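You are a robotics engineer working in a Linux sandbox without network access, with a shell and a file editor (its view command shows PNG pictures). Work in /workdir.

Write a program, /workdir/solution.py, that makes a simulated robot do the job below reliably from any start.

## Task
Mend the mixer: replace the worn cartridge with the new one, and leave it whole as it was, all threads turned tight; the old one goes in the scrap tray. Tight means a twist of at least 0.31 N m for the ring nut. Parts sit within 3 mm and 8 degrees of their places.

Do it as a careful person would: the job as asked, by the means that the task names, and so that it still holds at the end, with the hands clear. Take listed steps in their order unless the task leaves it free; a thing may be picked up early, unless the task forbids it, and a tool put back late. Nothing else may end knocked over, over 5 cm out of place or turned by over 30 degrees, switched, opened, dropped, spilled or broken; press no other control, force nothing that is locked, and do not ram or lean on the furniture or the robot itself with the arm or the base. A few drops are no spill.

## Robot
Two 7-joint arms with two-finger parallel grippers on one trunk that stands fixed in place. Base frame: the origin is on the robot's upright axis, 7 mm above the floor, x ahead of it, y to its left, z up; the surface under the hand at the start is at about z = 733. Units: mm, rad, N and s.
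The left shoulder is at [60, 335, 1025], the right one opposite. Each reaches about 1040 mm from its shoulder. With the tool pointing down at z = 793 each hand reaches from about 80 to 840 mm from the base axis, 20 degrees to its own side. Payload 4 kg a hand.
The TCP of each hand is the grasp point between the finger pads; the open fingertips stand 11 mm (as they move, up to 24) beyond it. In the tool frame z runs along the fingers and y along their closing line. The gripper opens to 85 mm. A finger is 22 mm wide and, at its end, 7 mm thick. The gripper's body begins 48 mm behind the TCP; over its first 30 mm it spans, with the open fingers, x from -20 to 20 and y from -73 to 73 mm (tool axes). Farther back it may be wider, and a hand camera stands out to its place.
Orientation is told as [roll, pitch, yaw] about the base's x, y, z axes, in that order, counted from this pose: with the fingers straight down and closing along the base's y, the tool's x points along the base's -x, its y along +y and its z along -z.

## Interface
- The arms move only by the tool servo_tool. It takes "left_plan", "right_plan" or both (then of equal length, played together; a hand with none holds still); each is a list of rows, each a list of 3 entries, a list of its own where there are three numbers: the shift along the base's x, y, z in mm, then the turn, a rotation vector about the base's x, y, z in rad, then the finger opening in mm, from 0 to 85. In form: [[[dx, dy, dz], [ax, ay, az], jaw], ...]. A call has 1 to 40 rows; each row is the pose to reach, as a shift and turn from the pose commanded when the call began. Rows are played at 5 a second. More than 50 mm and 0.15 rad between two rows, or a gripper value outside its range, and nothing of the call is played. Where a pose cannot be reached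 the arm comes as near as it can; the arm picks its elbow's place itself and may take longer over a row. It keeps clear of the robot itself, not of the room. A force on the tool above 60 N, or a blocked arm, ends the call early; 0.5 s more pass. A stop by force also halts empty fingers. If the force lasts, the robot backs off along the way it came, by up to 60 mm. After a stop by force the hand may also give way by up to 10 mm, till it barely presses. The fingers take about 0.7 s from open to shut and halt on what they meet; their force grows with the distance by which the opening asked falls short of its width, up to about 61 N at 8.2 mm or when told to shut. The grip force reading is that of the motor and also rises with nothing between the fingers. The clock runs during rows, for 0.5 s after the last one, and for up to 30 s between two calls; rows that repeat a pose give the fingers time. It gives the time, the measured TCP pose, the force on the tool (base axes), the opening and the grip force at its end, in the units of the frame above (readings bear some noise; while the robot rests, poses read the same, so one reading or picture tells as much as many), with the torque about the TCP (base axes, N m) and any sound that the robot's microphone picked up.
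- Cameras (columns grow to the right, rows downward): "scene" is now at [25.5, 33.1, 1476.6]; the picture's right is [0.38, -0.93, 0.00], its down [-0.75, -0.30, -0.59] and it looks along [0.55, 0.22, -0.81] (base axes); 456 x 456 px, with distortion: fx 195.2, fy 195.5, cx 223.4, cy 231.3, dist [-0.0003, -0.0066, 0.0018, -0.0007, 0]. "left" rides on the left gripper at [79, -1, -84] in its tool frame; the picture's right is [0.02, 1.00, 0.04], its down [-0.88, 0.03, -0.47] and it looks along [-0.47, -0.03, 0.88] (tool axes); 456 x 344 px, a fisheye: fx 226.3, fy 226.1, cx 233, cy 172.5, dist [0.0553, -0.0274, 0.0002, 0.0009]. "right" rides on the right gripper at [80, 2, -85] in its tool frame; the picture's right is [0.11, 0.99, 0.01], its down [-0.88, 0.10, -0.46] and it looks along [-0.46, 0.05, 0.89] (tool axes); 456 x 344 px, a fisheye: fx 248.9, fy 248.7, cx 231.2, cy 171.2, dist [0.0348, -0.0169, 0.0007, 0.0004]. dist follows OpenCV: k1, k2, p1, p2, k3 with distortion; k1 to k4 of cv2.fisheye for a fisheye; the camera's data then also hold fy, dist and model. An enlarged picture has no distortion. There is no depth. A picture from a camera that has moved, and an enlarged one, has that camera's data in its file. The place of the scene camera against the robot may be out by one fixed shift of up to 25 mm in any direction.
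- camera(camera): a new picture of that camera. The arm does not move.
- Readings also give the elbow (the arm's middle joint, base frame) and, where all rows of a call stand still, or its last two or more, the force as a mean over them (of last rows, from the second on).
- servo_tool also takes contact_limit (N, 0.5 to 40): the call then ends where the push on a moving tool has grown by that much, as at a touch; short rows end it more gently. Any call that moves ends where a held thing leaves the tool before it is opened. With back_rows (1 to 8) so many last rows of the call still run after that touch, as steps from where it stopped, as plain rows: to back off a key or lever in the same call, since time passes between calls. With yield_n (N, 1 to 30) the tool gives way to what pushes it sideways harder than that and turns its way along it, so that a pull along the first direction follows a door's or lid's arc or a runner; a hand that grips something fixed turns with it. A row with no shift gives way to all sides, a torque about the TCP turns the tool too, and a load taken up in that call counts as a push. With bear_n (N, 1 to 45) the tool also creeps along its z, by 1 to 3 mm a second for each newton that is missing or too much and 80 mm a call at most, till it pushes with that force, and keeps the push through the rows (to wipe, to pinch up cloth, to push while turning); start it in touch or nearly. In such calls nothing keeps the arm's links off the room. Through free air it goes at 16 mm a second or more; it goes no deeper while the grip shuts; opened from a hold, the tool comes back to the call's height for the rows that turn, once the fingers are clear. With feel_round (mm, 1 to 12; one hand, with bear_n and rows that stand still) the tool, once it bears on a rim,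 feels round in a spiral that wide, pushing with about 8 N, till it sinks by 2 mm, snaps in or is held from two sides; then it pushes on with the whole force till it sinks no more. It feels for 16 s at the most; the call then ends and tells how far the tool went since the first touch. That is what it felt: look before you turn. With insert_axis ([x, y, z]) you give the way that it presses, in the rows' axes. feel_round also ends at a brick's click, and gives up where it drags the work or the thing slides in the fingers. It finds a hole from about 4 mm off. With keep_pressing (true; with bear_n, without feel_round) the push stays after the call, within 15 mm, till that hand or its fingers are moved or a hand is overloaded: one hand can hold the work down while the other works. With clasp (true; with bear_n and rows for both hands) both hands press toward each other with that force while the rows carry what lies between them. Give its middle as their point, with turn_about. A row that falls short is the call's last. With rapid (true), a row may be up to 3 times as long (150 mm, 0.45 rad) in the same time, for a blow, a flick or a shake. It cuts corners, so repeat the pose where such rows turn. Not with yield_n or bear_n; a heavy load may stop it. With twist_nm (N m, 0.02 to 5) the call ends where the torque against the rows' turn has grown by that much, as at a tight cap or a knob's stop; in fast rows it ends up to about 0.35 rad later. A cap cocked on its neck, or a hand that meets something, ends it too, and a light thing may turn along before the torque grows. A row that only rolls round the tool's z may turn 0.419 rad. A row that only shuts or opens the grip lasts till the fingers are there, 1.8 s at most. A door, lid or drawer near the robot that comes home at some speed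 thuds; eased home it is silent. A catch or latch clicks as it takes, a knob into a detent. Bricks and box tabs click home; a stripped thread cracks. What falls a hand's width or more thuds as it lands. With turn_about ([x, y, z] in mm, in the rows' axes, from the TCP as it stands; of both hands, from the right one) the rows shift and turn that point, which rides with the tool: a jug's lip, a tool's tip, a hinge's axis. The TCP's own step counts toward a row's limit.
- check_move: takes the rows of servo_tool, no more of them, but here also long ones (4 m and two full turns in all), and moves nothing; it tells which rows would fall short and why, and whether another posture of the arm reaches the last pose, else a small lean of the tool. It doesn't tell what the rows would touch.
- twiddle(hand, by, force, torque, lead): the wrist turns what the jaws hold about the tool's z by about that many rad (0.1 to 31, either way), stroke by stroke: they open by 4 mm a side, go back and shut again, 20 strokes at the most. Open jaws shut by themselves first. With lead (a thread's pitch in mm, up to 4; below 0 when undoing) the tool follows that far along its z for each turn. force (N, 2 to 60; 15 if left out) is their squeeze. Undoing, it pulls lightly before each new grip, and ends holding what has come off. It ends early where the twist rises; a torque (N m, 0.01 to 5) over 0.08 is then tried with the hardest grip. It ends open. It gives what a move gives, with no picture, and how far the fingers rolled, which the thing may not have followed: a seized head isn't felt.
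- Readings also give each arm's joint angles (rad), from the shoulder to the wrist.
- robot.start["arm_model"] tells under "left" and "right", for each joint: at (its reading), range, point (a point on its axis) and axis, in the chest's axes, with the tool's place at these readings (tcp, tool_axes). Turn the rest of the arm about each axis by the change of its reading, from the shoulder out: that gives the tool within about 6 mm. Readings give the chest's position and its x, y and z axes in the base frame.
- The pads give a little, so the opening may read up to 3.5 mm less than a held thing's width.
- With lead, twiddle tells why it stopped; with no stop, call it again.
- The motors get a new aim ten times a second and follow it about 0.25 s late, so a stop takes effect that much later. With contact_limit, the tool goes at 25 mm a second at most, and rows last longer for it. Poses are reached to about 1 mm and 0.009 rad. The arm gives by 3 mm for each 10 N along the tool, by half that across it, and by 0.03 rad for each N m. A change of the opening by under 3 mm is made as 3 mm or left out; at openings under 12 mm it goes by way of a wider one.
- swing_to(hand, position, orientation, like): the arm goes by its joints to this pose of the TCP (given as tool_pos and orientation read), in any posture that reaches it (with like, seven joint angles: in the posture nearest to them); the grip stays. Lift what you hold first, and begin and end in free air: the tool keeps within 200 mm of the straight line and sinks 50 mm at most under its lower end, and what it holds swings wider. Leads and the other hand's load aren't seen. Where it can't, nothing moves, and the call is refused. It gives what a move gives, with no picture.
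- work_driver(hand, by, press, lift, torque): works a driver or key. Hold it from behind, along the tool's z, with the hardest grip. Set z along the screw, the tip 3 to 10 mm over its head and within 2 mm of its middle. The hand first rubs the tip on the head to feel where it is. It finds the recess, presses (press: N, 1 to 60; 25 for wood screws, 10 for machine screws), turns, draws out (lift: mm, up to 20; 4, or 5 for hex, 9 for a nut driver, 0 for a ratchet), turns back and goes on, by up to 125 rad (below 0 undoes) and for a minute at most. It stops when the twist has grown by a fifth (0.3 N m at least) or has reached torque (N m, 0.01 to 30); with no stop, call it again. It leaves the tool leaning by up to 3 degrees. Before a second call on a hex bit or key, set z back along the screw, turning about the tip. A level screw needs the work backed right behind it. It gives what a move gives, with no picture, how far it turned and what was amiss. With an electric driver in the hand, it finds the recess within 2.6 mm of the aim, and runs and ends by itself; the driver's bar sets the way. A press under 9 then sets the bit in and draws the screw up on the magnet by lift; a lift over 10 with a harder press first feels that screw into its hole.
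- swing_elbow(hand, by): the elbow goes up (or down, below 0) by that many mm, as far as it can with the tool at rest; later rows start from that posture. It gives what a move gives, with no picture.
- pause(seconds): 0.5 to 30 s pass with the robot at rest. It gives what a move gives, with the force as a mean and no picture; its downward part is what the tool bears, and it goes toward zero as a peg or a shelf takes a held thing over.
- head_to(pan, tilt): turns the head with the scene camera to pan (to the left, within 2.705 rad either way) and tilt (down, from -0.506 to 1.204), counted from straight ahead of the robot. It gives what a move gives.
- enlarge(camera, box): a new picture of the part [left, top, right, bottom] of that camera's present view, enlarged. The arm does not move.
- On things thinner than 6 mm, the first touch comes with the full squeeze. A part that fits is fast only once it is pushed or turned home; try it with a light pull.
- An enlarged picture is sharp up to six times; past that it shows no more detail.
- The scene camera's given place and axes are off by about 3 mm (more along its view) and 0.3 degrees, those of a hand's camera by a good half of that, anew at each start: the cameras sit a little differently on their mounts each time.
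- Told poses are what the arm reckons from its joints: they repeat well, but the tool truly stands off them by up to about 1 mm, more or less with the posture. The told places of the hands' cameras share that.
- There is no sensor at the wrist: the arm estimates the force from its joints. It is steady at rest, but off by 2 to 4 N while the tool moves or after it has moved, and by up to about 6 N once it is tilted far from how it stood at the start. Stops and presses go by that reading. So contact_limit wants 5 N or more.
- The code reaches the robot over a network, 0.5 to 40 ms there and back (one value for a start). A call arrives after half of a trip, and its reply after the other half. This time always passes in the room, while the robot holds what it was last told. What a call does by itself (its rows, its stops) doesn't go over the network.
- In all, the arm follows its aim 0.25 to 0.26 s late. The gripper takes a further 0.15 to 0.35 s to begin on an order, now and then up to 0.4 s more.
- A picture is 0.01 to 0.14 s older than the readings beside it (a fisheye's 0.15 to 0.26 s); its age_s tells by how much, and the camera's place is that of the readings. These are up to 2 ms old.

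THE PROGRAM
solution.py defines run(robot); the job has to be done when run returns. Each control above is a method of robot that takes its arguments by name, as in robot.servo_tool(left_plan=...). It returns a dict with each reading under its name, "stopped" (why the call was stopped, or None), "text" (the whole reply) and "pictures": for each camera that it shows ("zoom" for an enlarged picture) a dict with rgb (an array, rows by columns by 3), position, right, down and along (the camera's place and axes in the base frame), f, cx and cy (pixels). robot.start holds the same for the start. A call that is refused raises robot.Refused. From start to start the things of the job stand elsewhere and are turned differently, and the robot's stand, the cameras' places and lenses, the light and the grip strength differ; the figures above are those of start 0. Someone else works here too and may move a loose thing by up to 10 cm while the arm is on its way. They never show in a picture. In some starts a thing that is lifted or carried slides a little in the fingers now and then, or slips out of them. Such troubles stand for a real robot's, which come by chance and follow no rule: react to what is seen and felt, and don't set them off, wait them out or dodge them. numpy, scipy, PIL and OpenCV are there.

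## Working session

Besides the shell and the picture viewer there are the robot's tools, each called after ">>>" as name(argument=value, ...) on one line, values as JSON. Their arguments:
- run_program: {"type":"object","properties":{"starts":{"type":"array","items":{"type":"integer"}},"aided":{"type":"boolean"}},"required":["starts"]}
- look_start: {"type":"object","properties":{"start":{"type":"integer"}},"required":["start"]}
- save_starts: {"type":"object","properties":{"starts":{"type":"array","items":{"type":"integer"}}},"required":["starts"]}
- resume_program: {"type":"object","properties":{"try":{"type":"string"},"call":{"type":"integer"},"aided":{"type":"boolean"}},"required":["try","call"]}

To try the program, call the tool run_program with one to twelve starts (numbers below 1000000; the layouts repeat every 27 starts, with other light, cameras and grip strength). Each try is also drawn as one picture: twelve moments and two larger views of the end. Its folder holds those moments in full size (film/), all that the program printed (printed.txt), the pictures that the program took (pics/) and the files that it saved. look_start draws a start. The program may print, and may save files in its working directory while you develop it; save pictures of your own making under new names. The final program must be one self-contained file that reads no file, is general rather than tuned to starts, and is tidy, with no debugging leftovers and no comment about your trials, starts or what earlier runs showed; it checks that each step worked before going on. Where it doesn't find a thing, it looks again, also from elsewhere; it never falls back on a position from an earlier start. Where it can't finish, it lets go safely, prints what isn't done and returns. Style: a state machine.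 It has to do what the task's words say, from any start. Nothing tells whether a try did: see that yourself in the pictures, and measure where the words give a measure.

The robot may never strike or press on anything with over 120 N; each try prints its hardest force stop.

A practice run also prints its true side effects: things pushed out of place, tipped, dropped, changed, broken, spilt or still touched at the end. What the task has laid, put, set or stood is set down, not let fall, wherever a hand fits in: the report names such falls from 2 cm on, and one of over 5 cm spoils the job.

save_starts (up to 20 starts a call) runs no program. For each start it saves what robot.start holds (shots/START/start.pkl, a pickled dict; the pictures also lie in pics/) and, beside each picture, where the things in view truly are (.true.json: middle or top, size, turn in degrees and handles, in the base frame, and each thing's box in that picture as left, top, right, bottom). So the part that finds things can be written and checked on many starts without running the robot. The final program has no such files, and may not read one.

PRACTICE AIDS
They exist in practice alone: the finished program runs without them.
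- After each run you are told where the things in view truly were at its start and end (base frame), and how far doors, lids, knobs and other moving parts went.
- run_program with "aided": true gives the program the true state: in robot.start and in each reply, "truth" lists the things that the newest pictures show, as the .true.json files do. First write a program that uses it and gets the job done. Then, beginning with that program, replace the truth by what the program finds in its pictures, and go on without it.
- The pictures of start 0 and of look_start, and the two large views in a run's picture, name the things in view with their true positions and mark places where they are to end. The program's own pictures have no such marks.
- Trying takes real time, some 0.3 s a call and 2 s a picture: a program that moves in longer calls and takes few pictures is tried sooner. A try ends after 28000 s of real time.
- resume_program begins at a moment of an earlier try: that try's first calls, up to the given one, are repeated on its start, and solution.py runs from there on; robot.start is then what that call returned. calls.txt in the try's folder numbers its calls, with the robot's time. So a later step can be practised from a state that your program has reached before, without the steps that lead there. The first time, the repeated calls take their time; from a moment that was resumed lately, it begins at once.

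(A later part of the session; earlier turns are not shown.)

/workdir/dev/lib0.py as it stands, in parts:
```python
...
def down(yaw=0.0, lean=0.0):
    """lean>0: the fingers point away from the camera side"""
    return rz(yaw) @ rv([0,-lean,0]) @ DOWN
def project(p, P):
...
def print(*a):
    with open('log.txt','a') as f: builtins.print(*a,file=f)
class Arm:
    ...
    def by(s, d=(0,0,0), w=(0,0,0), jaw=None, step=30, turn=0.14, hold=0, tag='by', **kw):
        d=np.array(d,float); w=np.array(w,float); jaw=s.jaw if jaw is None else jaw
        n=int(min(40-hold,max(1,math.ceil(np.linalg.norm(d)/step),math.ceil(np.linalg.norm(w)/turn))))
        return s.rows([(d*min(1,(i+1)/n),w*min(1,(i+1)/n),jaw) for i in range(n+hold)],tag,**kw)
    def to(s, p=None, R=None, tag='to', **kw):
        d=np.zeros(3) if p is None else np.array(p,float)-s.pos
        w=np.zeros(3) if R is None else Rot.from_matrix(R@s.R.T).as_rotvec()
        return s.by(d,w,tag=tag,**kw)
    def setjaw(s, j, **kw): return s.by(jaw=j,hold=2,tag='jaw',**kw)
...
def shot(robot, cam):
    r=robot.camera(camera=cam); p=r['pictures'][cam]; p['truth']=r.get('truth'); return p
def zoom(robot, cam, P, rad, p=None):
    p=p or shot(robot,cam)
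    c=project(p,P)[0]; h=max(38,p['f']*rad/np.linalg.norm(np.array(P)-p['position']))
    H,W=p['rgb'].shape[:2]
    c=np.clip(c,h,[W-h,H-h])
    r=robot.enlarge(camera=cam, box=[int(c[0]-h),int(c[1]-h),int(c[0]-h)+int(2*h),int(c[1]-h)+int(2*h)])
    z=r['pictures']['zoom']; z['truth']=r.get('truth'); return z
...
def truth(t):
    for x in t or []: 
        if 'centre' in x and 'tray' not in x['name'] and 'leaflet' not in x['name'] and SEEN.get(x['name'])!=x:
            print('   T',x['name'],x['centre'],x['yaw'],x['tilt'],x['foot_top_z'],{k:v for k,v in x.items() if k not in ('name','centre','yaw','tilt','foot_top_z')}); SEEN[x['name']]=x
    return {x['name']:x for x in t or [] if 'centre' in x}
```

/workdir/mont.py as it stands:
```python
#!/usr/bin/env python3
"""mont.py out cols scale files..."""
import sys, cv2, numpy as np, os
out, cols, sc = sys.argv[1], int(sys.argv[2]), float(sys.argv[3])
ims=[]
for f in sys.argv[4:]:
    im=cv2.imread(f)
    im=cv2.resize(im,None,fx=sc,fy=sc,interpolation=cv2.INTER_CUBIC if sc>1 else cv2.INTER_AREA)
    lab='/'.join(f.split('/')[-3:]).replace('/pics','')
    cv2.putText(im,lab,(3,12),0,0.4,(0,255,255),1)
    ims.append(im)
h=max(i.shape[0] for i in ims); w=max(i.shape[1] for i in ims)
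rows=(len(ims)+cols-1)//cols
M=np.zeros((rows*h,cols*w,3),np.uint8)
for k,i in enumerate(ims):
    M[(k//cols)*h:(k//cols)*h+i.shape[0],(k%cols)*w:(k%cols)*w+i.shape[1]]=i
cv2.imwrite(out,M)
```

```bash
cd /workdir; cut -c1-400 runs/009*/log.txt; python3 mont.py tmp/a.png 4 0.9 $(ls runs/009*/pics/*zoom.png | tail -8);  tail -2 runs/009*/calls.txt
```

```text
to l t 196.5 [626.3 111.9 864.3] [0.0, -0.002, -0.413] F [ 1.1 -0.3  1.1] T [0.2 0.3 0. ] gap 58.0 grip 0.0 q7 -2.8  
by l t 200.8 [626.5 112.4 863.7] [0.0, -0.002, 1.466] F [ 1.7 -1.1  0.8] T [0.27 0.51 0.  ] gap 58.0 grip 0.0 q7 0.792  
jaw l t 202.3 [626.2 112.4 864.5] [0.002, -0.004, 1.464] F [ 1.5 -1.1  3.1] T [ 0.4   0.45 -0.11] gap 45.2 grip 53.8 q7 0.794  
by l t 205.4 [626.2 111.6 864.9] [0.0, -0.002, -1.693] F [-0.7  0.1 -0.1] T [ 0.1   0.23 -0.69] gap 45.6 grip 54.9 q7 -1.395  
by l t 206.4 [626.1 111.7 868.3] [0.002, -0.002, -1.672] F [ 0.4 -1.2 -1.3] T [ 0.24  0.31 -0.13] gap 45.6 grip 54.2 q7 -1.417  
   T new cartridge [475.0, 128.0, 776.0] -49.0 0 [740.0, 812.0] {'size': [36.0, 33.0, 71.0]}
   T stop ring [500.0, 240.0, 745.0] -92.0 0 [740.0, 749.0] {'size': [27.0, 27.0, 9.0]}
   T mixer lever [501.0, 359.0, 756.0] -92.0 0 [741.0, 771.0] {'size': [113.0, 51.0, 30.0]}
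   T ring nut [627.0, 112.0, 851.0] -20.0 0 [844.0, 858.0] {'size': [45.0, 45.0, 13.0]}
   T dome cover [591.0, 290.0, 751.0] -93.0 0 [741.0, 761.0] {'size': [50.0, 50.0, 21.0]}
   T worn cartridge [626.0, 111.0, 848.0] -92.0 0 [812.0, 883.0] {'size': [36.0, 33.0, 71.0]}
by l t 208.4 [626.5 112.3 923.9] [0.002, -0.002, -1.674] F [ 1.5 -0.7  0. ] T [ 0.14  0.11 -0.07] gap 45.6 grip 54.3 q7 -1.456  
   T ring nut [627.0, 113.0, 907.0] -20.0 0 [900.0, 913.0] {'size': [45.0, 45.0, 13.0]}
to l t 213.4 [570.  210.2 925.1] [0.0, 0.002, 1.541] F [ 1.1 -0.4 -0.2] T [ 0.19  0.21 -0.08] gap 45.6 grip 54.0 q7 1.464  
to l t 215.2 [571.2 209.7 788.8] [-0.059, 0.007, 1.534] F [-9.8  4.3 29.9] T [-0.14 -1.12  0.02] gap 45.6 grip 54.8 q7 1.51  
by l t 216.3 [571.  210.7 788. ] [-0.071, 0.007, 1.534] F [-2.4  1.6  4.5] T [0.09 0.02 0.14] gap 45.6 grip 54.0 q7 1.508 stopped in row 3 (left hand): the force on the tool changed by as much 
jaw l t 218.2 [569.7 210.4 788.1] [-0.075, 0.009, 1.534] F [-1.4  0.6  2.8] T [-0.1   0.19 -0.01] gap 59.6 grip 0.1 q7 1.506  
by l t 219.3 [572.5 210.1 828.4] [-0.068, 0.011, 1.534] F [1.5 0.4 0.7] T [-0.07  0.38 -0.16] gap 60.0 grip 0.0 q7 1.492  
   T ring nut [552.0, 215.0, 747.0] 162.0 0 [741.0, 754.0] {'size': [45.0, 45.0, 13.0]}
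to l t 220.7 [569.1 210.2 924.9] [-0.066, 0.01, 1.534] F [ 1.6 -1.  -0.9] T [0.33 0.45 0.13] gap 60.0 grip 0.0 q7 1.457  
to l t 222.0 [625.9 111.9 918.5] [0.003, -0.009, 1.538] F [1.3 0.2 1. ] T [0.06 0.31 0.  ] gap 49.6 grip 0.0 q7 1.311  
to l t 223.6 [626.6 111.9 874.2] [0.0, 0.002, 1.538] F [0.5 0.7 1.5] T [-0.02  0.17  0.  ] gap 39.6 grip 0.1 q7 1.319  
jaw l t 225.3 [626.1 112.  874.3] [0.0, 0.009, 1.538] F [-0.2  1.9  3.2] T [ 0.14  0.57 -0.15] gap 22.8 grip 54.4 q7 1.325  
by l t 226.1 [626.  112.  874.3] [-0.002, 0.009, 1.538] F [ 2.   0.6 -5.1] T [ 0.04  0.21 -0.13] gap 22.8 grip 54.6 q7 1.325  
by l t 226.8 [625.5 112.3 876.1] [-0.002, 0.009, 1.538] F [ 1.   0.7 -9.7] T [ 0.06  0.19 -0.14] gap 22.8 grip 54.7 q7 1.323  
by l t 227.6 [626.4 111.9 878.9] [0.001, 0.007, 1.538] F [ -0.8   1.  -10.1] T [ 0.08  0.24 -0.04] gap 22.8 grip 54.6 q7 1.321  
by l t 228.3 [626.4 111.8 882.5] [-0.002, 0.009, 1.538] F [  0.1   0.9 -10.3] T [ 0.08  0.17 -0.04] gap 22.8 grip 54.5 q7 1.321  
by l t 229.1 [626.4 112.  888.3] [-0.002, 0.009, 1.538] F [-0.4  1.1 -9.8] T [0.15 0.05 0.09] gap 22.8 grip 54.6 q7 1.321  
by l t 230.7 [626.8 111.7 924.3] [-0.004, 0.01, 1.537] F [-0.1  0.  -0.4] T [0.15 0.16 0.01] gap 22.8 grip 54.1 q7 1.312  
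   T worn cartridge [627.0, 110.0, 898.0] -92.0 0 [862.0, 933.0] {'size': [36.0, 33.0, 71.0]}
by l t 232.6 [626.8 112.  969.8] [-0.004, 0.009, 1.537] F [ 1.2 -0.1 -1.7] T [ 0.09  0.39 -0.22] gap 22.8 grip 55.0 q7 1.318  
   T worn cartridge [627.0, 111.0, 943.0] -92.0 0 [907.0, 978.0] {'size': [36.0, 33.0, 71.0]}
145 232.6 s camera
146 232.7 s enlarge
```

View /workdir/tmp/a.png

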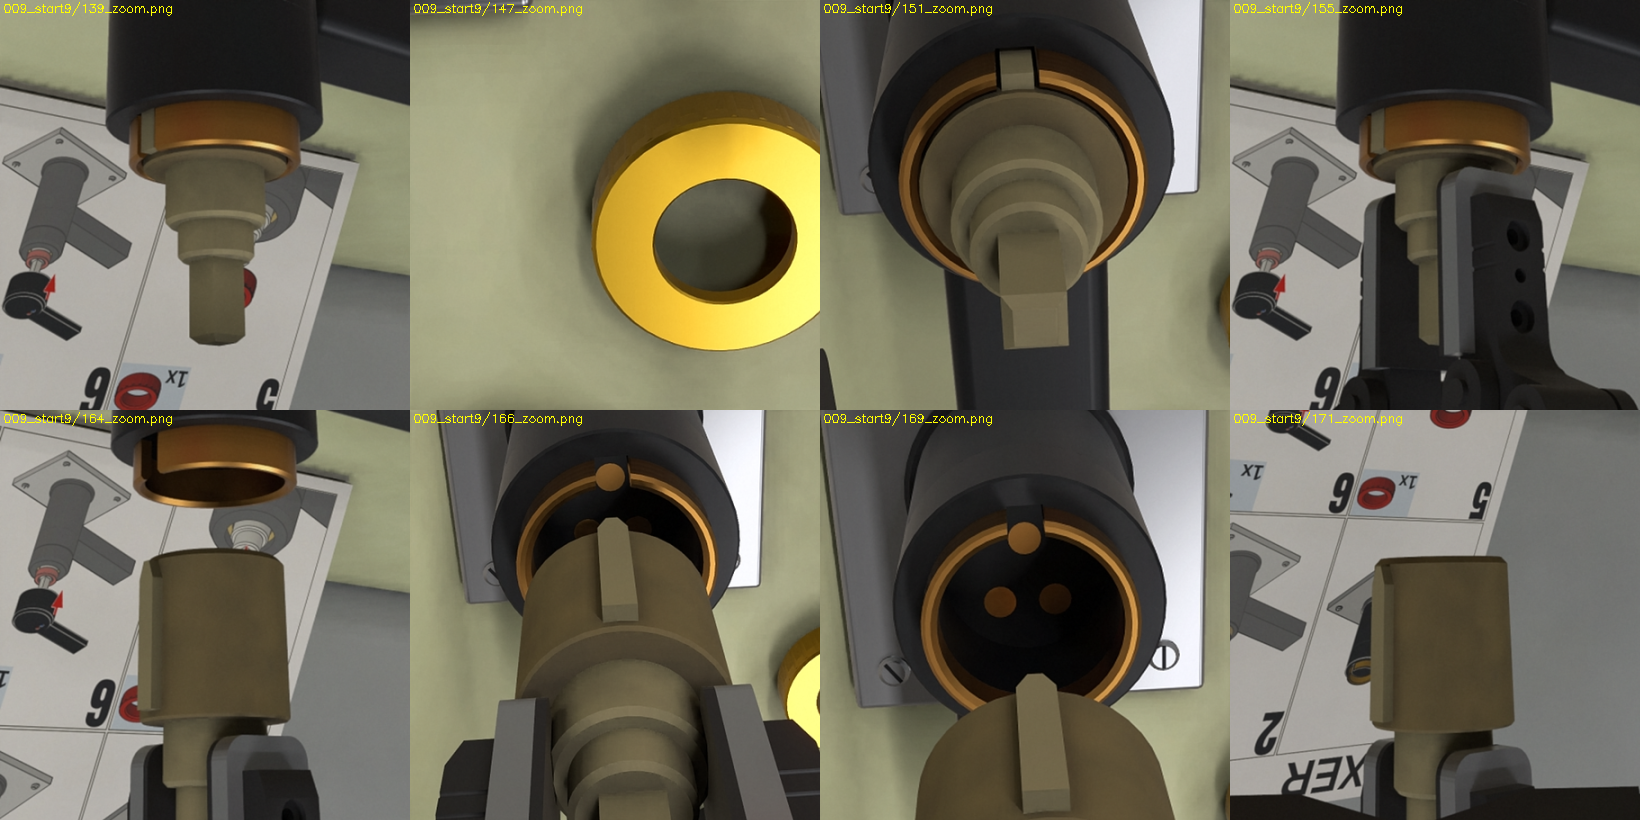

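```bash
cd /workdir && cat > dev/e1.py <<'EOF'
def run(robot):
    L,Rr=Arm(robot,'left'),Arm(robot,'right')
    c=np.array([626.2,111.8]); yaw=np.radians(88); tz=740.4
    L.to([400,440,950],down(yaw))
    L.to([400,440,tz+70],down(yaw))
    L.by([0,0,-14],step=2,contact_limit=6)
    L.setjaw(60)
    L.by([0,0,120])
    L.to([475,128,900],down(np.radians(131)),jaw=45)
    L.to([475,128,tz+61],down(np.radians(131)),jaw=45)
    L.setjaw(0)
    L.by([0,0,120])
    L.to([c[0],c[1],920],down(yaw))
    truth(zoom(robot,'left',[c[0],c[1],865],35)['truth'])
    L.by([0,0,-46],step=2,contact_limit=6)
    truth(zoom(robot,'right',[c[0],c[1],860],35)['truth'])
    L.to([c[0],c[1],866],step=2,contact_limit=25)
    truth(zoom(robot,'right',[c[0],c[1],860],35)['truth'])
    L.setjaw(45)
    L.to([c[0],c[1],930],down(yaw))
    L.to([552,215,930],down(0),jaw=58)
    L.to([552,215,tz+24],down(0),jaw=58)
    L.setjaw(0)
    L.by([0,0,160])
    L.to([c[0],c[1],920],down(np.pi*0.9))
    L.to([c[0],c[1],920],down(np.pi*1.5))
    truth(zoom(robot,'left',[c[0],c[1],885],40)['truth'])
    L.by([0,0,-62],step=2,contact_limit=6)
    truth(zoom(robot,'right',[c[0],c[1],850],30)['truth'])
    for i in range(4):
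        L.by([0,0,-0.2],w=[0,0,-1.2],turn=0.3)
    truth(zoom(robot,'right',[c[0],c[1],850],30)['truth'])
EOF
cat dev/lib0.py dev/e1.py > solution.py
```

```text
(no output)
```

>>> resume_program(try="009_start9", call=146, aided=true)

```text
start 9: the program ran to its end; ended at 292 s after 37 calls; force stops 0; side effects: mixer nut is still touched; picture: runs/010_start9/film.png
truly, at the start (base frame, mm): new cartridge middle [475.0, 128.0, 776.0], turned -49.0 degrees; mixer lever middle [627.0, 143.0, 874.0], turned -92.0 degrees; dome cover middle [626.0, 112.0, 846.0], turned -92.0 degrees; scrap tray top [529.0, -93.0, 744.0], turned -111.0 degrees; scrap tray middle [529.0, -93.0, 754.0], turned -111.0 degrees
truly, at the end (base frame, mm): new cartridge middle [626.0, 111.0, 848.0], turned -93.0 degrees; stop ring middle [500.0, 240.0, 745.0], turned -92.0 degrees; mixer lever middle [501.0, 359.0, 756.0], turned -92.0 degrees; ring nut middle [626.0, 112.0, 847.0], turned 157.0 degrees; dome cover middle [591.0, 290.0, 751.0], turned -93.0 degrees; worn cartridge middle [400.0, 439.0, 776.0], turned -93.0 degrees; scrap tray top [529.0, -93.0, 744.0], turned -111.0 degrees; scrap tray middle [529.0, -93.0, 754.0], turned -111.0 degrees; tap leaflet middle [971.0, 166.0, 882.0], turned -91.0 degrees
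```

```bash
cd /workdir; cut -c1-400 runs/010*/log.txt; python3 mont.py tmp/a.png 3 0.9 $(ls runs/010*/pics/*zoom.png | tail -6);  tail -2 runs/010*/calls.txt
```

```text
to l t 236.0 [399.6 439.8 948.9] [0.005, 0.0, 1.527] F [ 1.5 -0.5  0.2] T [ 0.23  0.19 -0.07] gap 22.8 grip 54.8 q7 2.016  
to l t 237.6 [400.  440.  810.9] [-0.003, -0.005, 1.543] F [2.1 0.2 1.6] T [0.13 0.58 0.01] gap 22.8 grip 54.7 q7 2.103  
by l t 239.4 [400.5 440.4 803. ] [-0.003, -0.005, 1.541] F [0.8 0.1 2.8] T [ 0.    0.11 -0.1 ] gap 22.8 grip 54.7 q7 2.129 stopped in row 7 (left hand): the force on the tool changed by as much 
jaw l t 241.2 [400.5 440.4 803. ] [-0.003, -0.005, 1.541] F [0.8 0.  2.4] T [ 0.01  0.11 -0.09] gap 60.0 grip 0.0 q7 2.129  
by l t 242.7 [400.3 439.5 923.7] [-0.003, -0.005, 1.541] F [1.2 0.6 0.2] T [-0.1   0.33  0.01] gap 60.0 grip 0.2 q7 2.009  
to l t 245.4 [475.2 128.7 898.8] [0.0, -0.002, 2.288] F [ 0.2 -0.3  0.9] T [ 0.07  0.2  -0.07] gap 44.8 grip 0.0 q7 0.564  
to l t 246.7 [475.3 128.  801.5] [0.002, 0.002, 2.286] F [0.  1.3 2. ] T [-0.23  0.22  0.11] gap 44.8 grip 0.0 q7 0.63  
jaw l t 248.4 [474.9 128.2 801.9] [0.002, 0.002, 2.286] F [0.1 1.1 1.3] T [-0.15  0.09  0.  ] gap 22.8 grip 54.0 q7 0.63  
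by l t 249.8 [474.7 127.4 922.3] [0.002, 0.002, 2.286] F [ 1.9  0.  -0.4] T [0.13 0.47 0.01] gap 22.8 grip 54.5 q7 0.567  
to l t 251.5 [627.  112.8 919.3] [-0.002, 0.007, 1.533] F [1.  0.  0.4] T [-0.05  0.21 -0.15] gap 22.8 grip 54.7 q7 1.299  
   T new cartridge [627.0, 113.0, 894.0] -93.0 0 [858.0, 930.0] {'size': [36.0, 33.0, 71.0]}
   T stop ring [500.0, 240.0, 745.0] -92.0 0 [740.0, 749.0] {'size': [27.0, 27.0, 9.0]}
   T mixer lever [501.0, 359.0, 756.0] -92.0 0 [741.0, 771.0] {'size': [113.0, 51.0, 30.0]}
   T ring nut [552.0, 215.0, 747.0] 162.0 0 [741.0, 754.0] {'size': [45.0, 45.0, 13.0]}
   T dome cover [591.0, 290.0, 751.0] -93.0 0 [741.0, 761.0] {'size': [50.0, 50.0, 21.0]}
   T worn cartridge [400.0, 439.0, 776.0] -93.0 0 [741.0, 812.0] {'size': [36.0, 33.0, 71.0]}
by l t 255.3 [626.2 111.1 893.6] [0.0, 0.009, 1.534] F [ 1.  -1.1  0.9] T [0.1  0.13 0.01] gap 22.8 grip 54.8 q7 1.312 stopped in row 16 (left hand): the force on the tool changed by as muc 
   T new cartridge [626.0, 111.0, 868.0] -92.0 1 [832.0, 904.0] {'size': [36.0, 33.0, 71.0]}
to l t 258.7 [626.3 110.9 873.6] [0.0, 0.007, 1.532] F [-2.5 -1.9 13.3] T [-0.1   0.42  0.15] gap 22.8 grip 54.5 q7 1.312  
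   T new cartridge [627.0, 111.0, 848.0] -93.0 1 [812.0, 884.0] {'size': [36.0, 33.0, 71.0]}
jaw l t 260.9 [626.3 110.9 873.6] [0.0, 0.007, 1.532] F [1.7 0.1 1.7] T [0.06 0.37 0.09] gap 45.2 grip 0.1 q7 1.312  
to l t 262.0 [625.9 113.5 922.2] [-0.002, -0.005, 1.541] F [ 2.3 -1.   0.7] T [ 0.26  0.56 -0.05] gap 45.2 grip 0.0 q7 1.292  
to l t 264.9 [552.2 215.4 930.7] [0.0, -0.003, -0.009] F [1.7 0.8 0.4] T [0.14 0.42 0.01] gap 58.0 grip 0.1 q7 2.787  
to l t 266.7 [552.4 214.1 764. ] [0.0, 0.005, 0.002] F [0.2 0.1 0.1] T [ 0.08  0.08 -0.04] gap 58.0 grip 0.0 q7 2.724  
jaw l t 268.9 [552.  214.6 764.6] [-0.001, 0.005, 0.007] F [ 0.9  0.2 -0.1] T [0.14 0.04 0.  ] gap 45.2 grip 54.1 q7 2.721  
by l t 270.8 [552.1 215.1 924.4] [-0.001, 0.005, 0.007] F [ 0.7 -0.7 -1.1] T [0.24 0.14 0.01] gap 45.2 grip 53.7 q7 2.777  
to l t 275.5 [626.6 111.8 919.8] [0.0, -0.005, 2.824] F [ 0.3 -0.5  0.1] T [0.06 0.17 0.13] gap 45.2 grip 54.2 q7 0.143  
to l t 278.8 [626.  111.5 919.8] [0.005, 0.004, -1.575] F [-0.1  0.4  0. ] T [ 0.15  0.06 -0.01] gap 45.2 grip 54.3 q7 -1.564  
   T new cartridge [626.0, 111.0, 848.0] -93.0 1 [812.0, 884.0] {'size': [36.0, 33.0, 71.0]}
   T ring nut [626.0, 112.0, 903.0] 72.0 0 [896.0, 910.0] {'size': [45.0, 45.0, 13.0]}
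by l t 285.2 [625.9 111.8 865.1] [0.002, 0.003, -1.566] F [1.2 0.1 2.2] T [0.12 0.4  0.13] gap 45.2 grip 54.4 q7 -1.541 stopped in row 29 (left hand): the force on the tool changed by as muc 
   T new cartridge [626.0, 111.0, 848.0] -93.0 0 [812.0, 884.0] {'size': [36.0, 33.0, 71.0]}
   T ring nut [626.0, 112.0, 848.0] 72.0 0 [841.0, 854.0] {'size': [45.0, 45.0, 13.0]}
by l t 286.7 [626.1 111.5 864.9] [0.002, 0.005, -2.772] F [1.  0.  1.3] T [ 0.07  0.41 -0.07] gap 45.2 grip 53.8 q7 -0.813  
by l t 288.1 [626.4 111.3 864.6] [0.0, 0.004, 2.316] F [-0.3 -1.9  1. ] T [0.3  0.17 0.05] gap 45.2 grip 54.5 q7 -0.051  
by l t 289.8 [626.1 111.3 864.3] [-0.002, 0.004, 1.117] F [-0.5  0.6  1.4] T [ 0.02  0.18 -0.09] gap 45.2 grip 53.7 q7 1.08  
by l t 291.5 [625.7 111.6 864. ] [-0.002, 0.003, -0.082] F [ 2.2 -0.2  0.8] T [ 0.2   0.37 -0.01] gap 45.2 grip 54.0 q7 2.236  
   T ring nut [626.0, 112.0, 847.0] 157.0 0 [840.0, 853.0] {'size': [45.0, 45.0, 13.0]}
182 291.5 s camera
183 291.6 s enlarge
```

View /workdir/tmp/a.png

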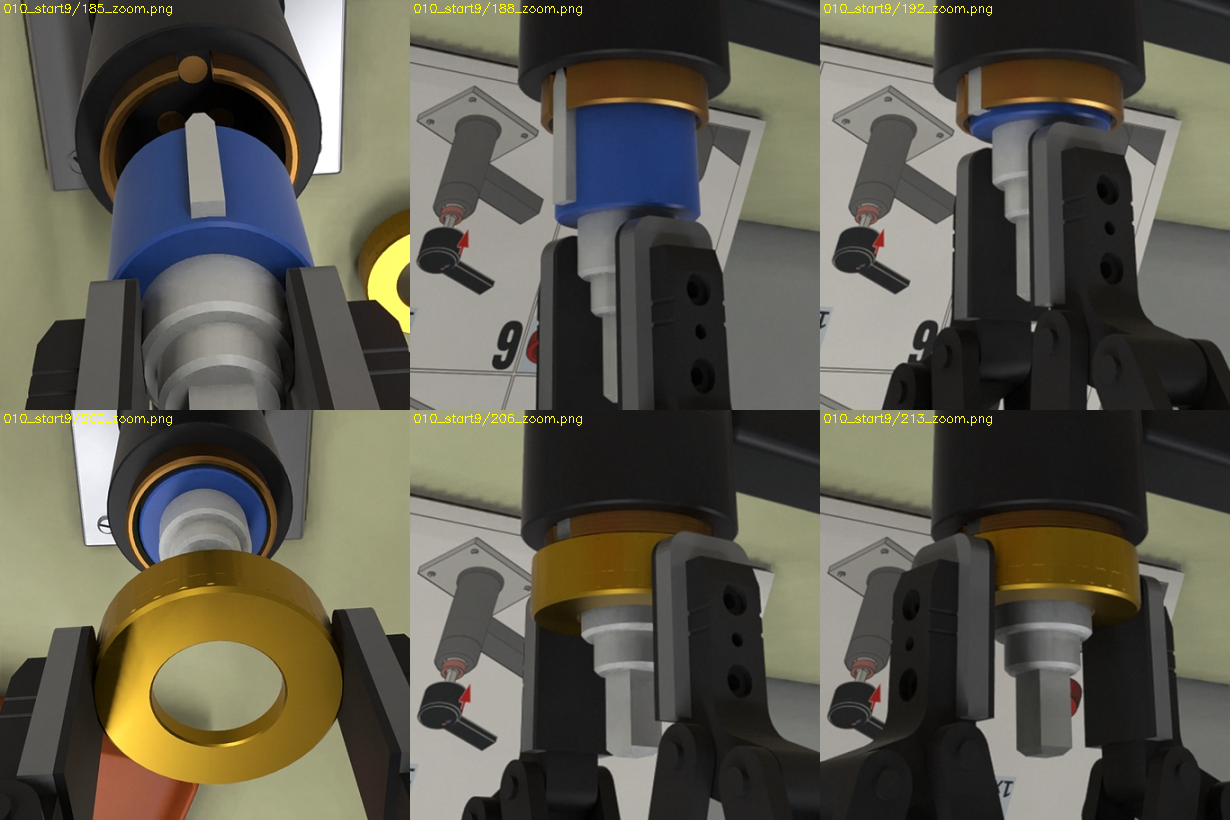

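```bash
cd /workdir && cat > dev/e1.py <<'EOF'
def run(robot):
    L,Rr=Arm(robot,'left'),Arm(robot,'right')
    c=np.array([626.1,111.6]); yaw=np.radians(88); tz=740.4
    for k in range(6):
        L.setjaw(56)
        L.by(np.r_[c-L.pos[:2],0],w=[0,0,L.q[6]+2.4],turn=0.4)
        L.setjaw(0)
        r=L.by([0,0,-0.7],w=[0,0,-4.5],turn=0.25,twist_nm=0.2)
        if r['stopped']: print(r['stopped']); break
    truth(zoom(robot,'right',[c[0],c[1],850],30)['truth'])
    for i in range(14):
        L.by(w=[0,0,-0.03],hold=3)
        if L.T[2]>0.62: break
    truth(shot(robot,'right')['truth'])
    L.setjaw(60)
    truth(shot(robot,'right')['truth'])
    L.to([c[0],c[1],930])
    y=L.last['left_orientation'][2]; d=(yaw-y)%(2*np.pi)
    if L.q[6]-d<-3: d-=2*np.pi
    L.by(w=[0,0,d],turn=0.4)
    for (x,y,h,w,zend,lim) in [(591,290,24,50,850,30),(500,240,25,27,876,15),(500.1,329.5,22,51,868,30)]:
        L.to([x,y,930],down(yaw),jaw=w+15)
        L.to([x,y,tz+h],down(yaw))
        L.setjaw(0)
        L.to([x,y,930])
        L.to([c[0],c[1],925],down(yaw))
        L.to([c[0],c[1],912],down(yaw))
        L.to([c[0],c[1],zend],step=2,contact_limit=6)
        for i in range(10):
            L.by([0,0,-1.5])
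            if L.F[2]>lim: break
        truth(zoom(robot,'right',[c[0],c[1],860],40)['truth'])
        L.setjaw(w+15)
        L.to([c[0],c[1],935])
        truth(shot(robot,'right')['truth'])
    Rr.to([420,-150,1000],down(1.57,1.08))
    for yy in (0,np.pi/2):
      L.to([420,150,950],down(yy))
      for j in ((85,) if yy==0 else (85,50,20)):
        L.setjaw(j)
        z=zoom(robot,'right',[420,150,1040],150); z['tcp']=L.pos; z['R']=L.R; z['gap']=L.gap
        pickle.dump(z,open('hand_%d_%d.pkl'%(yy,j),'wb'))
EOF
cat dev/lib0.py dev/e1.py > solution.py
```

```text
(no output)
```

>>> resume_program(try="010_start9", call=183, aided=true)

```text
start 9: the program ran to its end; ended at 430 s after 107 calls; force stops 0; side effects: none; picture: runs/011_start9/film.png
truly, at the start (base frame, mm): new cartridge middle [475.0, 128.0, 776.0], turned -49.0 degrees; mixer lever middle [627.0, 143.0, 874.0], turned -92.0 degrees; dome cover middle [626.0, 112.0, 846.0], turned -92.0 degrees; scrap tray top [529.0, -93.0, 744.0], turned -111.0 degrees; scrap tray middle [529.0, -93.0, 754.0], turned -111.0 degrees
truly, at the end (base frame, mm): new cartridge middle [627.0, 111.0, 848.0], turned -92.0 degrees; stop ring middle [627.0, 112.0, 863.0], turned -92.0 degrees; mixer lever middle [628.0, 143.0, 874.0], turned -92.0 degrees; ring nut middle [626.0, 112.0, 845.0], turned 94.0 degrees; dome cover middle [626.0, 112.0, 846.0], turned -93.0 degrees; worn cartridge middle [400.0, 439.0, 776.0], turned -93.0 degrees; scrap tray top [529.0, -93.0, 744.0], turned -111.0 degrees; scrap tray middle [529.0, -93.0, 754.0], turned -111.0 degrees
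```

```bash
cd /workdir; grep -v "^to" runs/011*/log.txt | cut -c1-300 | sed 's/gap.*q7//'; python3 mont.py tmp/a.png 4 0.9 $(ls runs/011*/pics/*zoom.png | tail -8);  tail -2 runs/011*/calls.txt
```

```text
jaw l t 293.1 [625.5 111.6 864.1] [-0.002, 0.004, -0.082] F [ 2.4 -0.8  0.7] T [0.21 0.38 0.02]  2.236  
by l t 297.5 [626.6 111.2 864.3] [0.002, 0.002, -1.731] F [0.4 0.7 1.1] T [0.04 0.12 0.11]  -1.318  
jaw l t 299.2 [626.1 111.6 864. ] [-0.002, 0.004, -1.731] F [-2.1  0.8  1.7] T [-0.04  0.13  0.  ]  -1.319  
by l t 303.7 [626.  111.5 862.9] [0.0, 0.005, 0.046] F [-2.8 -0.8  0.6] T [-0.39  0.16  0.03]  2.368  
jaw l t 306.1 [626.  111.5 862.9] [0.0, 0.007, 0.04] F [0.  0.  0.4] T [ 0.2   0.2  -0.04]  2.377  
by l t 310.8 [626.4 111.4 863.8] [0.004, 0.0, -1.455] F [ 1.4 -0.8  0.8] T [ 0.34  0.39 -0.05]  -1.518  
jaw l t 312.5 [626.1 111.6 863.6] [0.002, 0.002, -1.455] F [ 0.4 -0.1  1. ] T [ 0.22  0.67 -0.15]  -1.522  
by l t 317.1 [626.3 111.6 863. ] [0.001, -0.002, 2.389] F [-1.7 -0.6  0.5] T [ 0.4   0.16 -0.04]  0.386 stopped in row 11 (left hand): the torque grew by the amount asked; th 
stopped in row 11 (left hand): the torque grew by the amount asked; the commanded pose is now the measured one
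   T new cartridge [626.0, 111.0, 848.0] -93.0 0 [812.0, 884.0] {'size': [36.0, 33.0, 71.0]}
   T stop ring [500.0, 240.0, 745.0] -92.0 0 [740.0, 749.0] {'size': [27.0, 27.0, 9.0]}
   T mixer lever [501.0, 359.0, 756.0] -92.0 0 [741.0, 771.0] {'size': [113.0, 51.0, 30.0]}
   T ring nut [626.0, 112.0, 845.0] 118.0 0 [838.0, 852.0] {'size': [45.0, 45.0, 13.0]}
   T dome cover [591.0, 290.0, 751.0] -93.0 0 [741.0, 761.0] {'size': [50.0, 50.0, 21.0]}
   T worn cartridge [400.0, 439.0, 776.0] -93.0 0 [741.0, 812.0] {'size': [36.0, 33.0, 71.0]}
by l t 318.5 [626.3 111.6 863. ] [0.002, -0.002, 2.358] F [ 0.6 -1.  -0.7] T [ 0.08  0.11 -0.03]  0.412  
by l t 319.8 [626.3 111.6 863. ] [0.002, -0.002, 2.33] F [ 0.5 -0.9 -0.2] T [0.32 0.12 0.09]  0.438  
by l t 321.1 [626.3 111.6 863. ] [0.001, -0.002, 2.299] F [ 1.5 -0.7  0.3] T [0.21 0.54 0.05]  0.466  
by l t 322.5 [626.3 111.6 863. ] [0.002, -0.002, 2.271] F [ 1.8 -1.2  0.7] T [0.21 0.24 0.07]  0.489  
by l t 323.8 [626.3 111.6 863. ] [0.002, -0.002, 2.239] F [ 0.9 -1.2  2.3] T [ 0.4   0.52 -0.1 ]  0.517  
by l t 325.1 [626.3 111.6 863. ] [0.0, -0.002, 2.207] F [ 1.8 -1.7  0.9] T [0.3  0.   0.06]  0.543  
by l t 326.4 [626.3 111.6 863. ] [0.0, -0.002, 2.18] F [ 2.  -2.1  0.8] T [0.3  0.36 0.13]  0.569  
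by l t 327.8 [626.2 111.6 862.9] [0.0, -0.002, 2.15] F [ 1.  -1.4  1.5] T [0.19 0.12 0.  ]  0.593  
by l t 329.1 [626.2 111.6 862.9] [0.0, -0.002, 2.119] F [ 1.7 -1.8  0.8] T [ 0.32  0.31 -0.01]  0.621  
by l t 330.4 [626.2 111.6 862.9] [0.0, -0.002, 2.089] F [ 0.3 -0.8  1.1] T [ 0.4  -0.24  0.08]  0.648  
by l t 331.8 [626.2 111.6 862.9] [0.0, -0.002, 2.061] F [ 1.8 -0.4  1.7] T [0.3  0.65 0.04]  0.672  
by l t 333.1 [626.2 111.5 862.9] [0.0, -0.001, 2.03] F [ 1.  -0.6  2.3] T [ 0.35  0.38 -0.04]  0.7  
by l t 334.4 [626.2 111.5 862.9] [0.0, -0.002, 1.997] F [ 0.8 -1.   2.2] T [ 0.3   0.4  -0.05]  0.728  
by l t 335.8 [626.2 111.5 862.9] [0.0, -0.002, 1.971] F [ 2.1 -1.4  1.6] T [0.33 0.66 0.03]  0.75  
   T ring nut [626.0, 112.0, 845.0] 94.0 0 [838.0, 852.0] {'size': [45.0, 45.0, 13.0]}
jaw l t 337.3 [626.2 111.5 863. ] [0.0, -0.002, 1.971] F [ 1.8 -1.4  0.9] T [0.32 0.27 0.06]  0.75  
by l t 339.4 [625.6 111.5 930.1] [-0.002, -0.002, 1.532] F [ 0.5 -0.4 -0.2] T [ 0.23  0.16 -0.02]  1.15  
jaw l t 344.8 [591.2 289.8 764.5] [0.005, 0.002, 1.541] F [ 1.9 -0.6  0.6] T [ 0.2   0.3  -0.03]  1.365  
by l t 356.4 [625.8 111.7 859.8] [0.002, 0.0, 1.532] F [1.4 0.1 4.1] T [-0.03  0.52  0.13]  1.134  
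by l t 357.1 [625.8 111.7 859.7] [0.0, -0.002, 1.532] F [0.3 0.4 6.1] T [0.03 0.38 0.1 ]  1.133  
by l t 357.8 [625.8 111.7 859.7] [-0.002, -0.002, 1.532] F [-0.7  0.8  8.7] T [0.05 0.4  0.07]  1.133  
by l t 358.6 [625.8 111.6 859.7] [-0.002, -0.002, 1.531] F [-0.8  0.9  9.9] T [0.06 0.45 0.05]  1.134  
by l t 359.3 [625.8 111.6 859.7] [0.0, -0.002, 1.531] F [-1.8  1.3 12.7] T [0.08 0.53 0.06]  1.134  
by l t 360.0 [625.8 111.6 859.6] [0.0, -0.002, 1.531] F [-2.5  1.7 14.4] T [0.08 0.54 0.07]  1.134  
by l t 360.8 [625.8 111.6 859.6] [0.0, -0.002, 1.532] F [-3.8  2.2 17.9] T [0.1  0.54 0.11]  1.134  
by l t 361.5 [625.8 111.6 859.6] [0.0, -0.002, 1.532] F [-3.9  2.5 19.1] T [0.1  0.63 0.07]  1.133  
by l t 362.2 [625.8 111.5 859.6] [0.0, -0.002, 1.532] F [-5.8  3.1 22.8] T [0.12 0.55 0.12]  1.133  
by l t 362.9 [625.8 111.6 859.6] [0.0, -0.002, 1.532] F [-5.3  2.9 22.8] T [0.18 0.49 0.08]  1.133  
   T dome cover [626.0, 112.0, 846.0] -93.0 0 [836.0, 857.0] {'size': [50.0, 50.0, 21.0]}
jaw l t 365.4 [625.8 111.5 859.6] [0.0, -0.002, 1.532] F [0.5 0.3 1.9] T [ 0.05  0.26 -0.05]  1.131  
jaw l t 371.9 [500.2 240.2 765.4] [0.002, 0.002, 1.533] F [ 1.9 -0.7  0.6] T [0.22 0.34 0.02]  1.203  
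by l t 381.3 [626.1 111.8 883.9] [-0.002, 0.005, 1.543] F [ 1.  -0.2  4.7] T [0.34 0.39 0.07]  1.127  
by l t 382.1 [626.2 111.8 883.9] [-0.002, 0.005, 1.543] F [ 0.8 -0.2  5.8] T [0.37 0.41 0.07]  1.127  
by l t 382.8 [626.2 111.7 883.9] [-0.002, 0.005, 1.543] F [0.1 0.2 7.9] T [0.34 0.45 0.07]  1.127  
by l t 383.5 [626.3 111.7 883.8] [-0.002, 0.005, 1.543] F [-0.6  0.4 10.6] T [0.41 0.5  0.07]  1.127  
by l t 384.3 [626.4 111.7 883.8] [-0.002, 0.005, 1.543] F [-0.9  0.6 11.9] T [0.43 0.53 0.07]  1.127  
by l t 385.0 [626.6 111.5 883.6] [-0.002, 0.003, 1.543] F [-2.   1.  14.7] T [0.47 0.55 0.12]  1.126  
by l t 385.7 [626.6 111.5 883.6] [-0.002, 0.003, 1.543] F [-2.6  1.4 16.4] T [0.49 0.59 0.13]  1.126  
   T new cartridge [627.0, 111.0, 848.0] -93.0 0 [812.0, 883.0] {'size': [36.0, 33.0, 71.0]}
   T stop ring [627.0, 112.0, 863.0] -92.0 0 [858.0, 867.0] {'size': [27.0, 27.0, 9.0]}
jaw l t 387.7 [626.5 111.5 883.6] [-0.002, 0.005, 1.543] F [ 1.5 -0.7  1.5] T [0.32 0.37 0.06]  1.127  
jaw l t 394.5 [500.1 329.3 762.1] [0.005, -0.004, 1.534] F [1.  0.4 0.2] T [0.17 0.21 0.1 ]  1.388  
by l t 404.4 [625.4 111.9 882.3] [-0.002, 0.002, 1.536] F [0.3 1.  3.6] T [0.04 0.4  0.08]  1.122  
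by l t 405.1 [625.5 111.9 882.3] [-0.004, 0.002, 1.536] F [-0.4  1.4  6.5] T [0.04 0.41 0.08]  1.122  
by l t 405.9 [625.6 111.9 882.3] [-0.004, 0.002, 1.536] F [-1.1  1.6  8. ] T [0.06 0.43 0.08]  1.122  
by l t 406.6 [625.9 111.9 882.2] [-0.004, 0.002, 1.536] F [-1.2  1.7  9.4] T [0.06 0.37 0.07]  1.122  
by l t 407.4 [626.7 112.2 882.2] [-0.005, 0.002, 1.536] F [-2.6  2.3 12.4] T [0.02 0.39 0.09]  1.122  
by l t 408.1 [626.7 112.2 882.2] [-0.005, 0.002, 1.536] F [-1.6  2.5 13.6] T [0.04 0.42 0.07]  1.122  
by l t 408.8 [626.7 112.2 882.2] [-0.007, 0.001, 1.536] F [-2.9  3.1 16.3] T [0.03 0.43 0.06]  1.122  
by l t 409.5 [626.7 112.3 882.1] [-0.007, 0.003, 1.536] F [-3.3  3.3 17.8] T [0.05 0.46 0.06]  1.122  
by l t 410.3 [626.8 112.5 882. ] [-0.009, 0.003, 1.536] F [-4.5  4.  20.5] T [0.04 0.47 0.05]  1.122  
by l t 411.0 [626.8 112.5 882. ] [-0.009, 0.001, 1.536] F [-5.2  4.1 22.1] T [0.06 0.46 0.05]  1.122  
   T new cartridge [627.0, 110.0, 847.0] -92.0 0 [812.0, 883.0] {'size': [36.0, 33.0, 71.0]}
   T stop ring [627.0, 111.0, 863.0] -92.0 0 [858.0, 867.0] {'size': [27.0, 27.0, 9.0]}
   T mixer lever [628.0, 142.0, 875.0] -92.0 1 [859.0, 891.0] {'size': [113.0, 51.0, 30.0]}
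jaw l t 413.4 [626.7 112.7 882. ] [-0.009, 0.003, 1.536] F [0.3 0.3 1.5] T [0.07 0.38 0.05]  1.121  
   T new cartridge [627.0, 111.0, 848.0] -92.0 0 [812.0, 883.0] {'size': [36.0, 33.0, 71.0]}
   T stop ring [627.0, 112.0, 863.0] -92.0 0 [858.0, 867.0] {'size': [27.0, 27.0, 9.0]}
   T mixer lever [628.0, 143.0, 874.0] -92.0 3 [856.0, 892.0] {'size': [113.0, 51.0, 30.0]}
jaw l t 422.0 [420.9 150.2 949.9] [0.002, -0.005, 0.005] F [ 0.7 -1.2  1.1] T [0.32 0.19 0.  ]  2.354  
jaw l t 426.1 [419.4 149.8 949.8] [0.004, -0.002, 1.571] F [2.2 0.8 0.4] T [ 0.    0.53 -0.03]  0.963  
jaw l t 427.9 [419.4 149.8 949.7] [0.004, -0.002, 1.571] F [2.2 0.7 0.4] T [ 0.    0.52 -0.03]  0.963  
jaw l t 429.7 [419.4 149.8 949.7] [0.004, -0.002, 1.571] F [2.4 0.8 0.3] T [ 0.    0.54 -0.03]  0.963  
289 429.8 s camera
290 429.8 s enlarge
```

View /workdir/tmp/a.png

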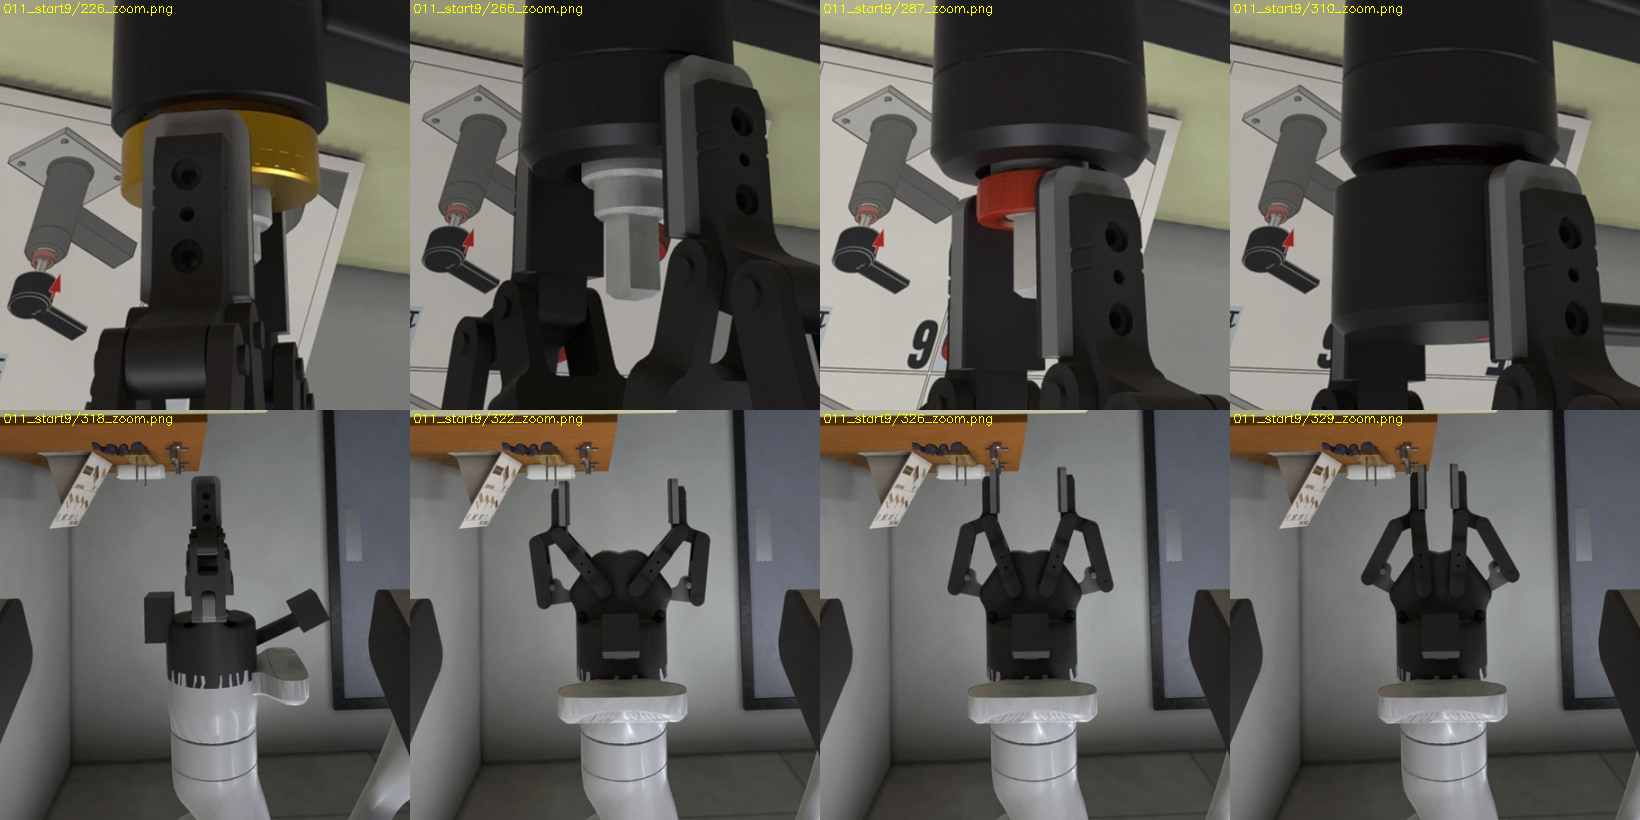

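```bash
cd /workdir && grep heard runs/011*/log.txt | cut -c1-250; cat > dev/e1.py <<'EOF'
def run(robot):
    L,Rr=Arm(robot,'left'),Arm(robot,'right')
    c=np.array([626.1,111.6]); yaw=np.radians(88); tz=740.4
    for k in range(6):
        L.setjaw(56)
        L.by(np.r_[c-L.pos[:2],0],w=[0,0,L.q[6]+2.4],turn=0.4)
        L.setjaw(0)
        r=L.by([0,0,-0.7],w=[0,0,-4.5],turn=0.15,twist_nm=0.35)
        if r['stopped']: print(r['stopped']); break
    truth(zoom(robot,'right',[c[0],c[1],850],30)['truth'])
    for i in range(20):
        L.by(w=[0,0,-0.04],hold=3)
    truth(shot(robot,'right')['truth'])
    L.setjaw(60)
    truth(shot(robot,'right')['truth'])
    L.to([c[0],c[1],930])
EOF
cat dev/lib0.py dev/e1.py > solution.py
cat > tmp/h.py <<'EOF'
import sys; sys.path.insert(0,'dev')
from lib0 import *
import glob
ims=[]
for f in ['hand_0_85','hand_1_85','hand_1_50','hand_1_20']:
    z=pickle.load(open(glob.glob('runs/011*/'+f+'.pkl')[0],'rb'))
    ax=z['R'][:,0] if f.startswith('hand_0') else z['R'][:,1]
    u,v=np.meshgrid(np.arange(-100,110,0.5),np.arange(-220,40,0.5))
    P=z['tcp']+u.reshape(-1,1)*ax+v.reshape(-1,1)*z['R'][:,2]
    uv=project(z,P).astype(np.float32).reshape(*u.shape,2)
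    im=cv2.remap(z['rgb'][...,::-1].copy(),uv[...,0],uv[...,1],cv2.INTER_LINEAR)
    im=np.clip(im*1.8,0,255).astype(np.uint8)
    for a in range(-100,110,20):
        cv2.line(im,((a+100)*2,0),((a+100)*2,520),(0,160,0),1); cv2.putText(im,str(a),((a+100)*2,515),0,0.35,(0,0,255))
    for a in range(-220,40,20):
        cv2.line(im,(0,(a+220)*2),(420,(a+220)*2),(0,160,0),1); cv2.putText(im,str(a),(0,(a+220)*2),0,0.35,(0,0,255))
    ims.append(im)
cv2.imwrite('tmp/a.png',np.hstack(ims))
EOF
python3 tmp/h.py
```

```text
to l t 355.6 [625.8 111.7 859.8] [0.003, 0.0, 1.532] F [1.4 0.  2.6] T [0.03 0.37 0.13] gap 50.4 grip 53.4 q7 1.136 stopped in row 30 (left hand): the force on the tool changed by as muc {'heard': 'snap'}
```

>>> resume_program(try="010_start9", call=183, aided=true)

```text
start 9: the program ran to its end; ended at 362 s after 38 calls; force stops 0; side effects: none; picture: runs/012_start9/film.png
truly, at the start (base frame, mm): new cartridge middle [475.0, 128.0, 776.0], turned -49.0 degrees; mixer lever middle [627.0, 143.0, 874.0], turned -92.0 degrees; dome cover middle [626.0, 112.0, 846.0], turned -92.0 degrees; scrap tray top [529.0, -93.0, 744.0], turned -111.0 degrees; scrap tray middle [529.0, -93.0, 754.0], turned -111.0 degrees
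truly, at the end (base frame, mm): new cartridge middle [626.0, 111.0, 848.0], turned -93.0 degrees; stop ring middle [500.0, 240.0, 745.0], turned -92.0 degrees; mixer lever middle [501.0, 359.0, 756.0], turned -92.0 degrees; ring nut middle [626.0, 112.0, 844.0], turned -133.0 degrees; dome cover middle [591.0, 290.0, 751.0], turned -93.0 degrees; worn cartridge middle [400.0, 439.0, 776.0], turned -93.0 degrees; scrap tray top [529.0, -93.0, 744.0], turned -111.0 degrees; scrap tray middle [529.0, -93.0, 754.0], turned -111.0 degrees; tap leaflet middle [971.0, 166.0, 882.0], turned -91.0 degrees
```

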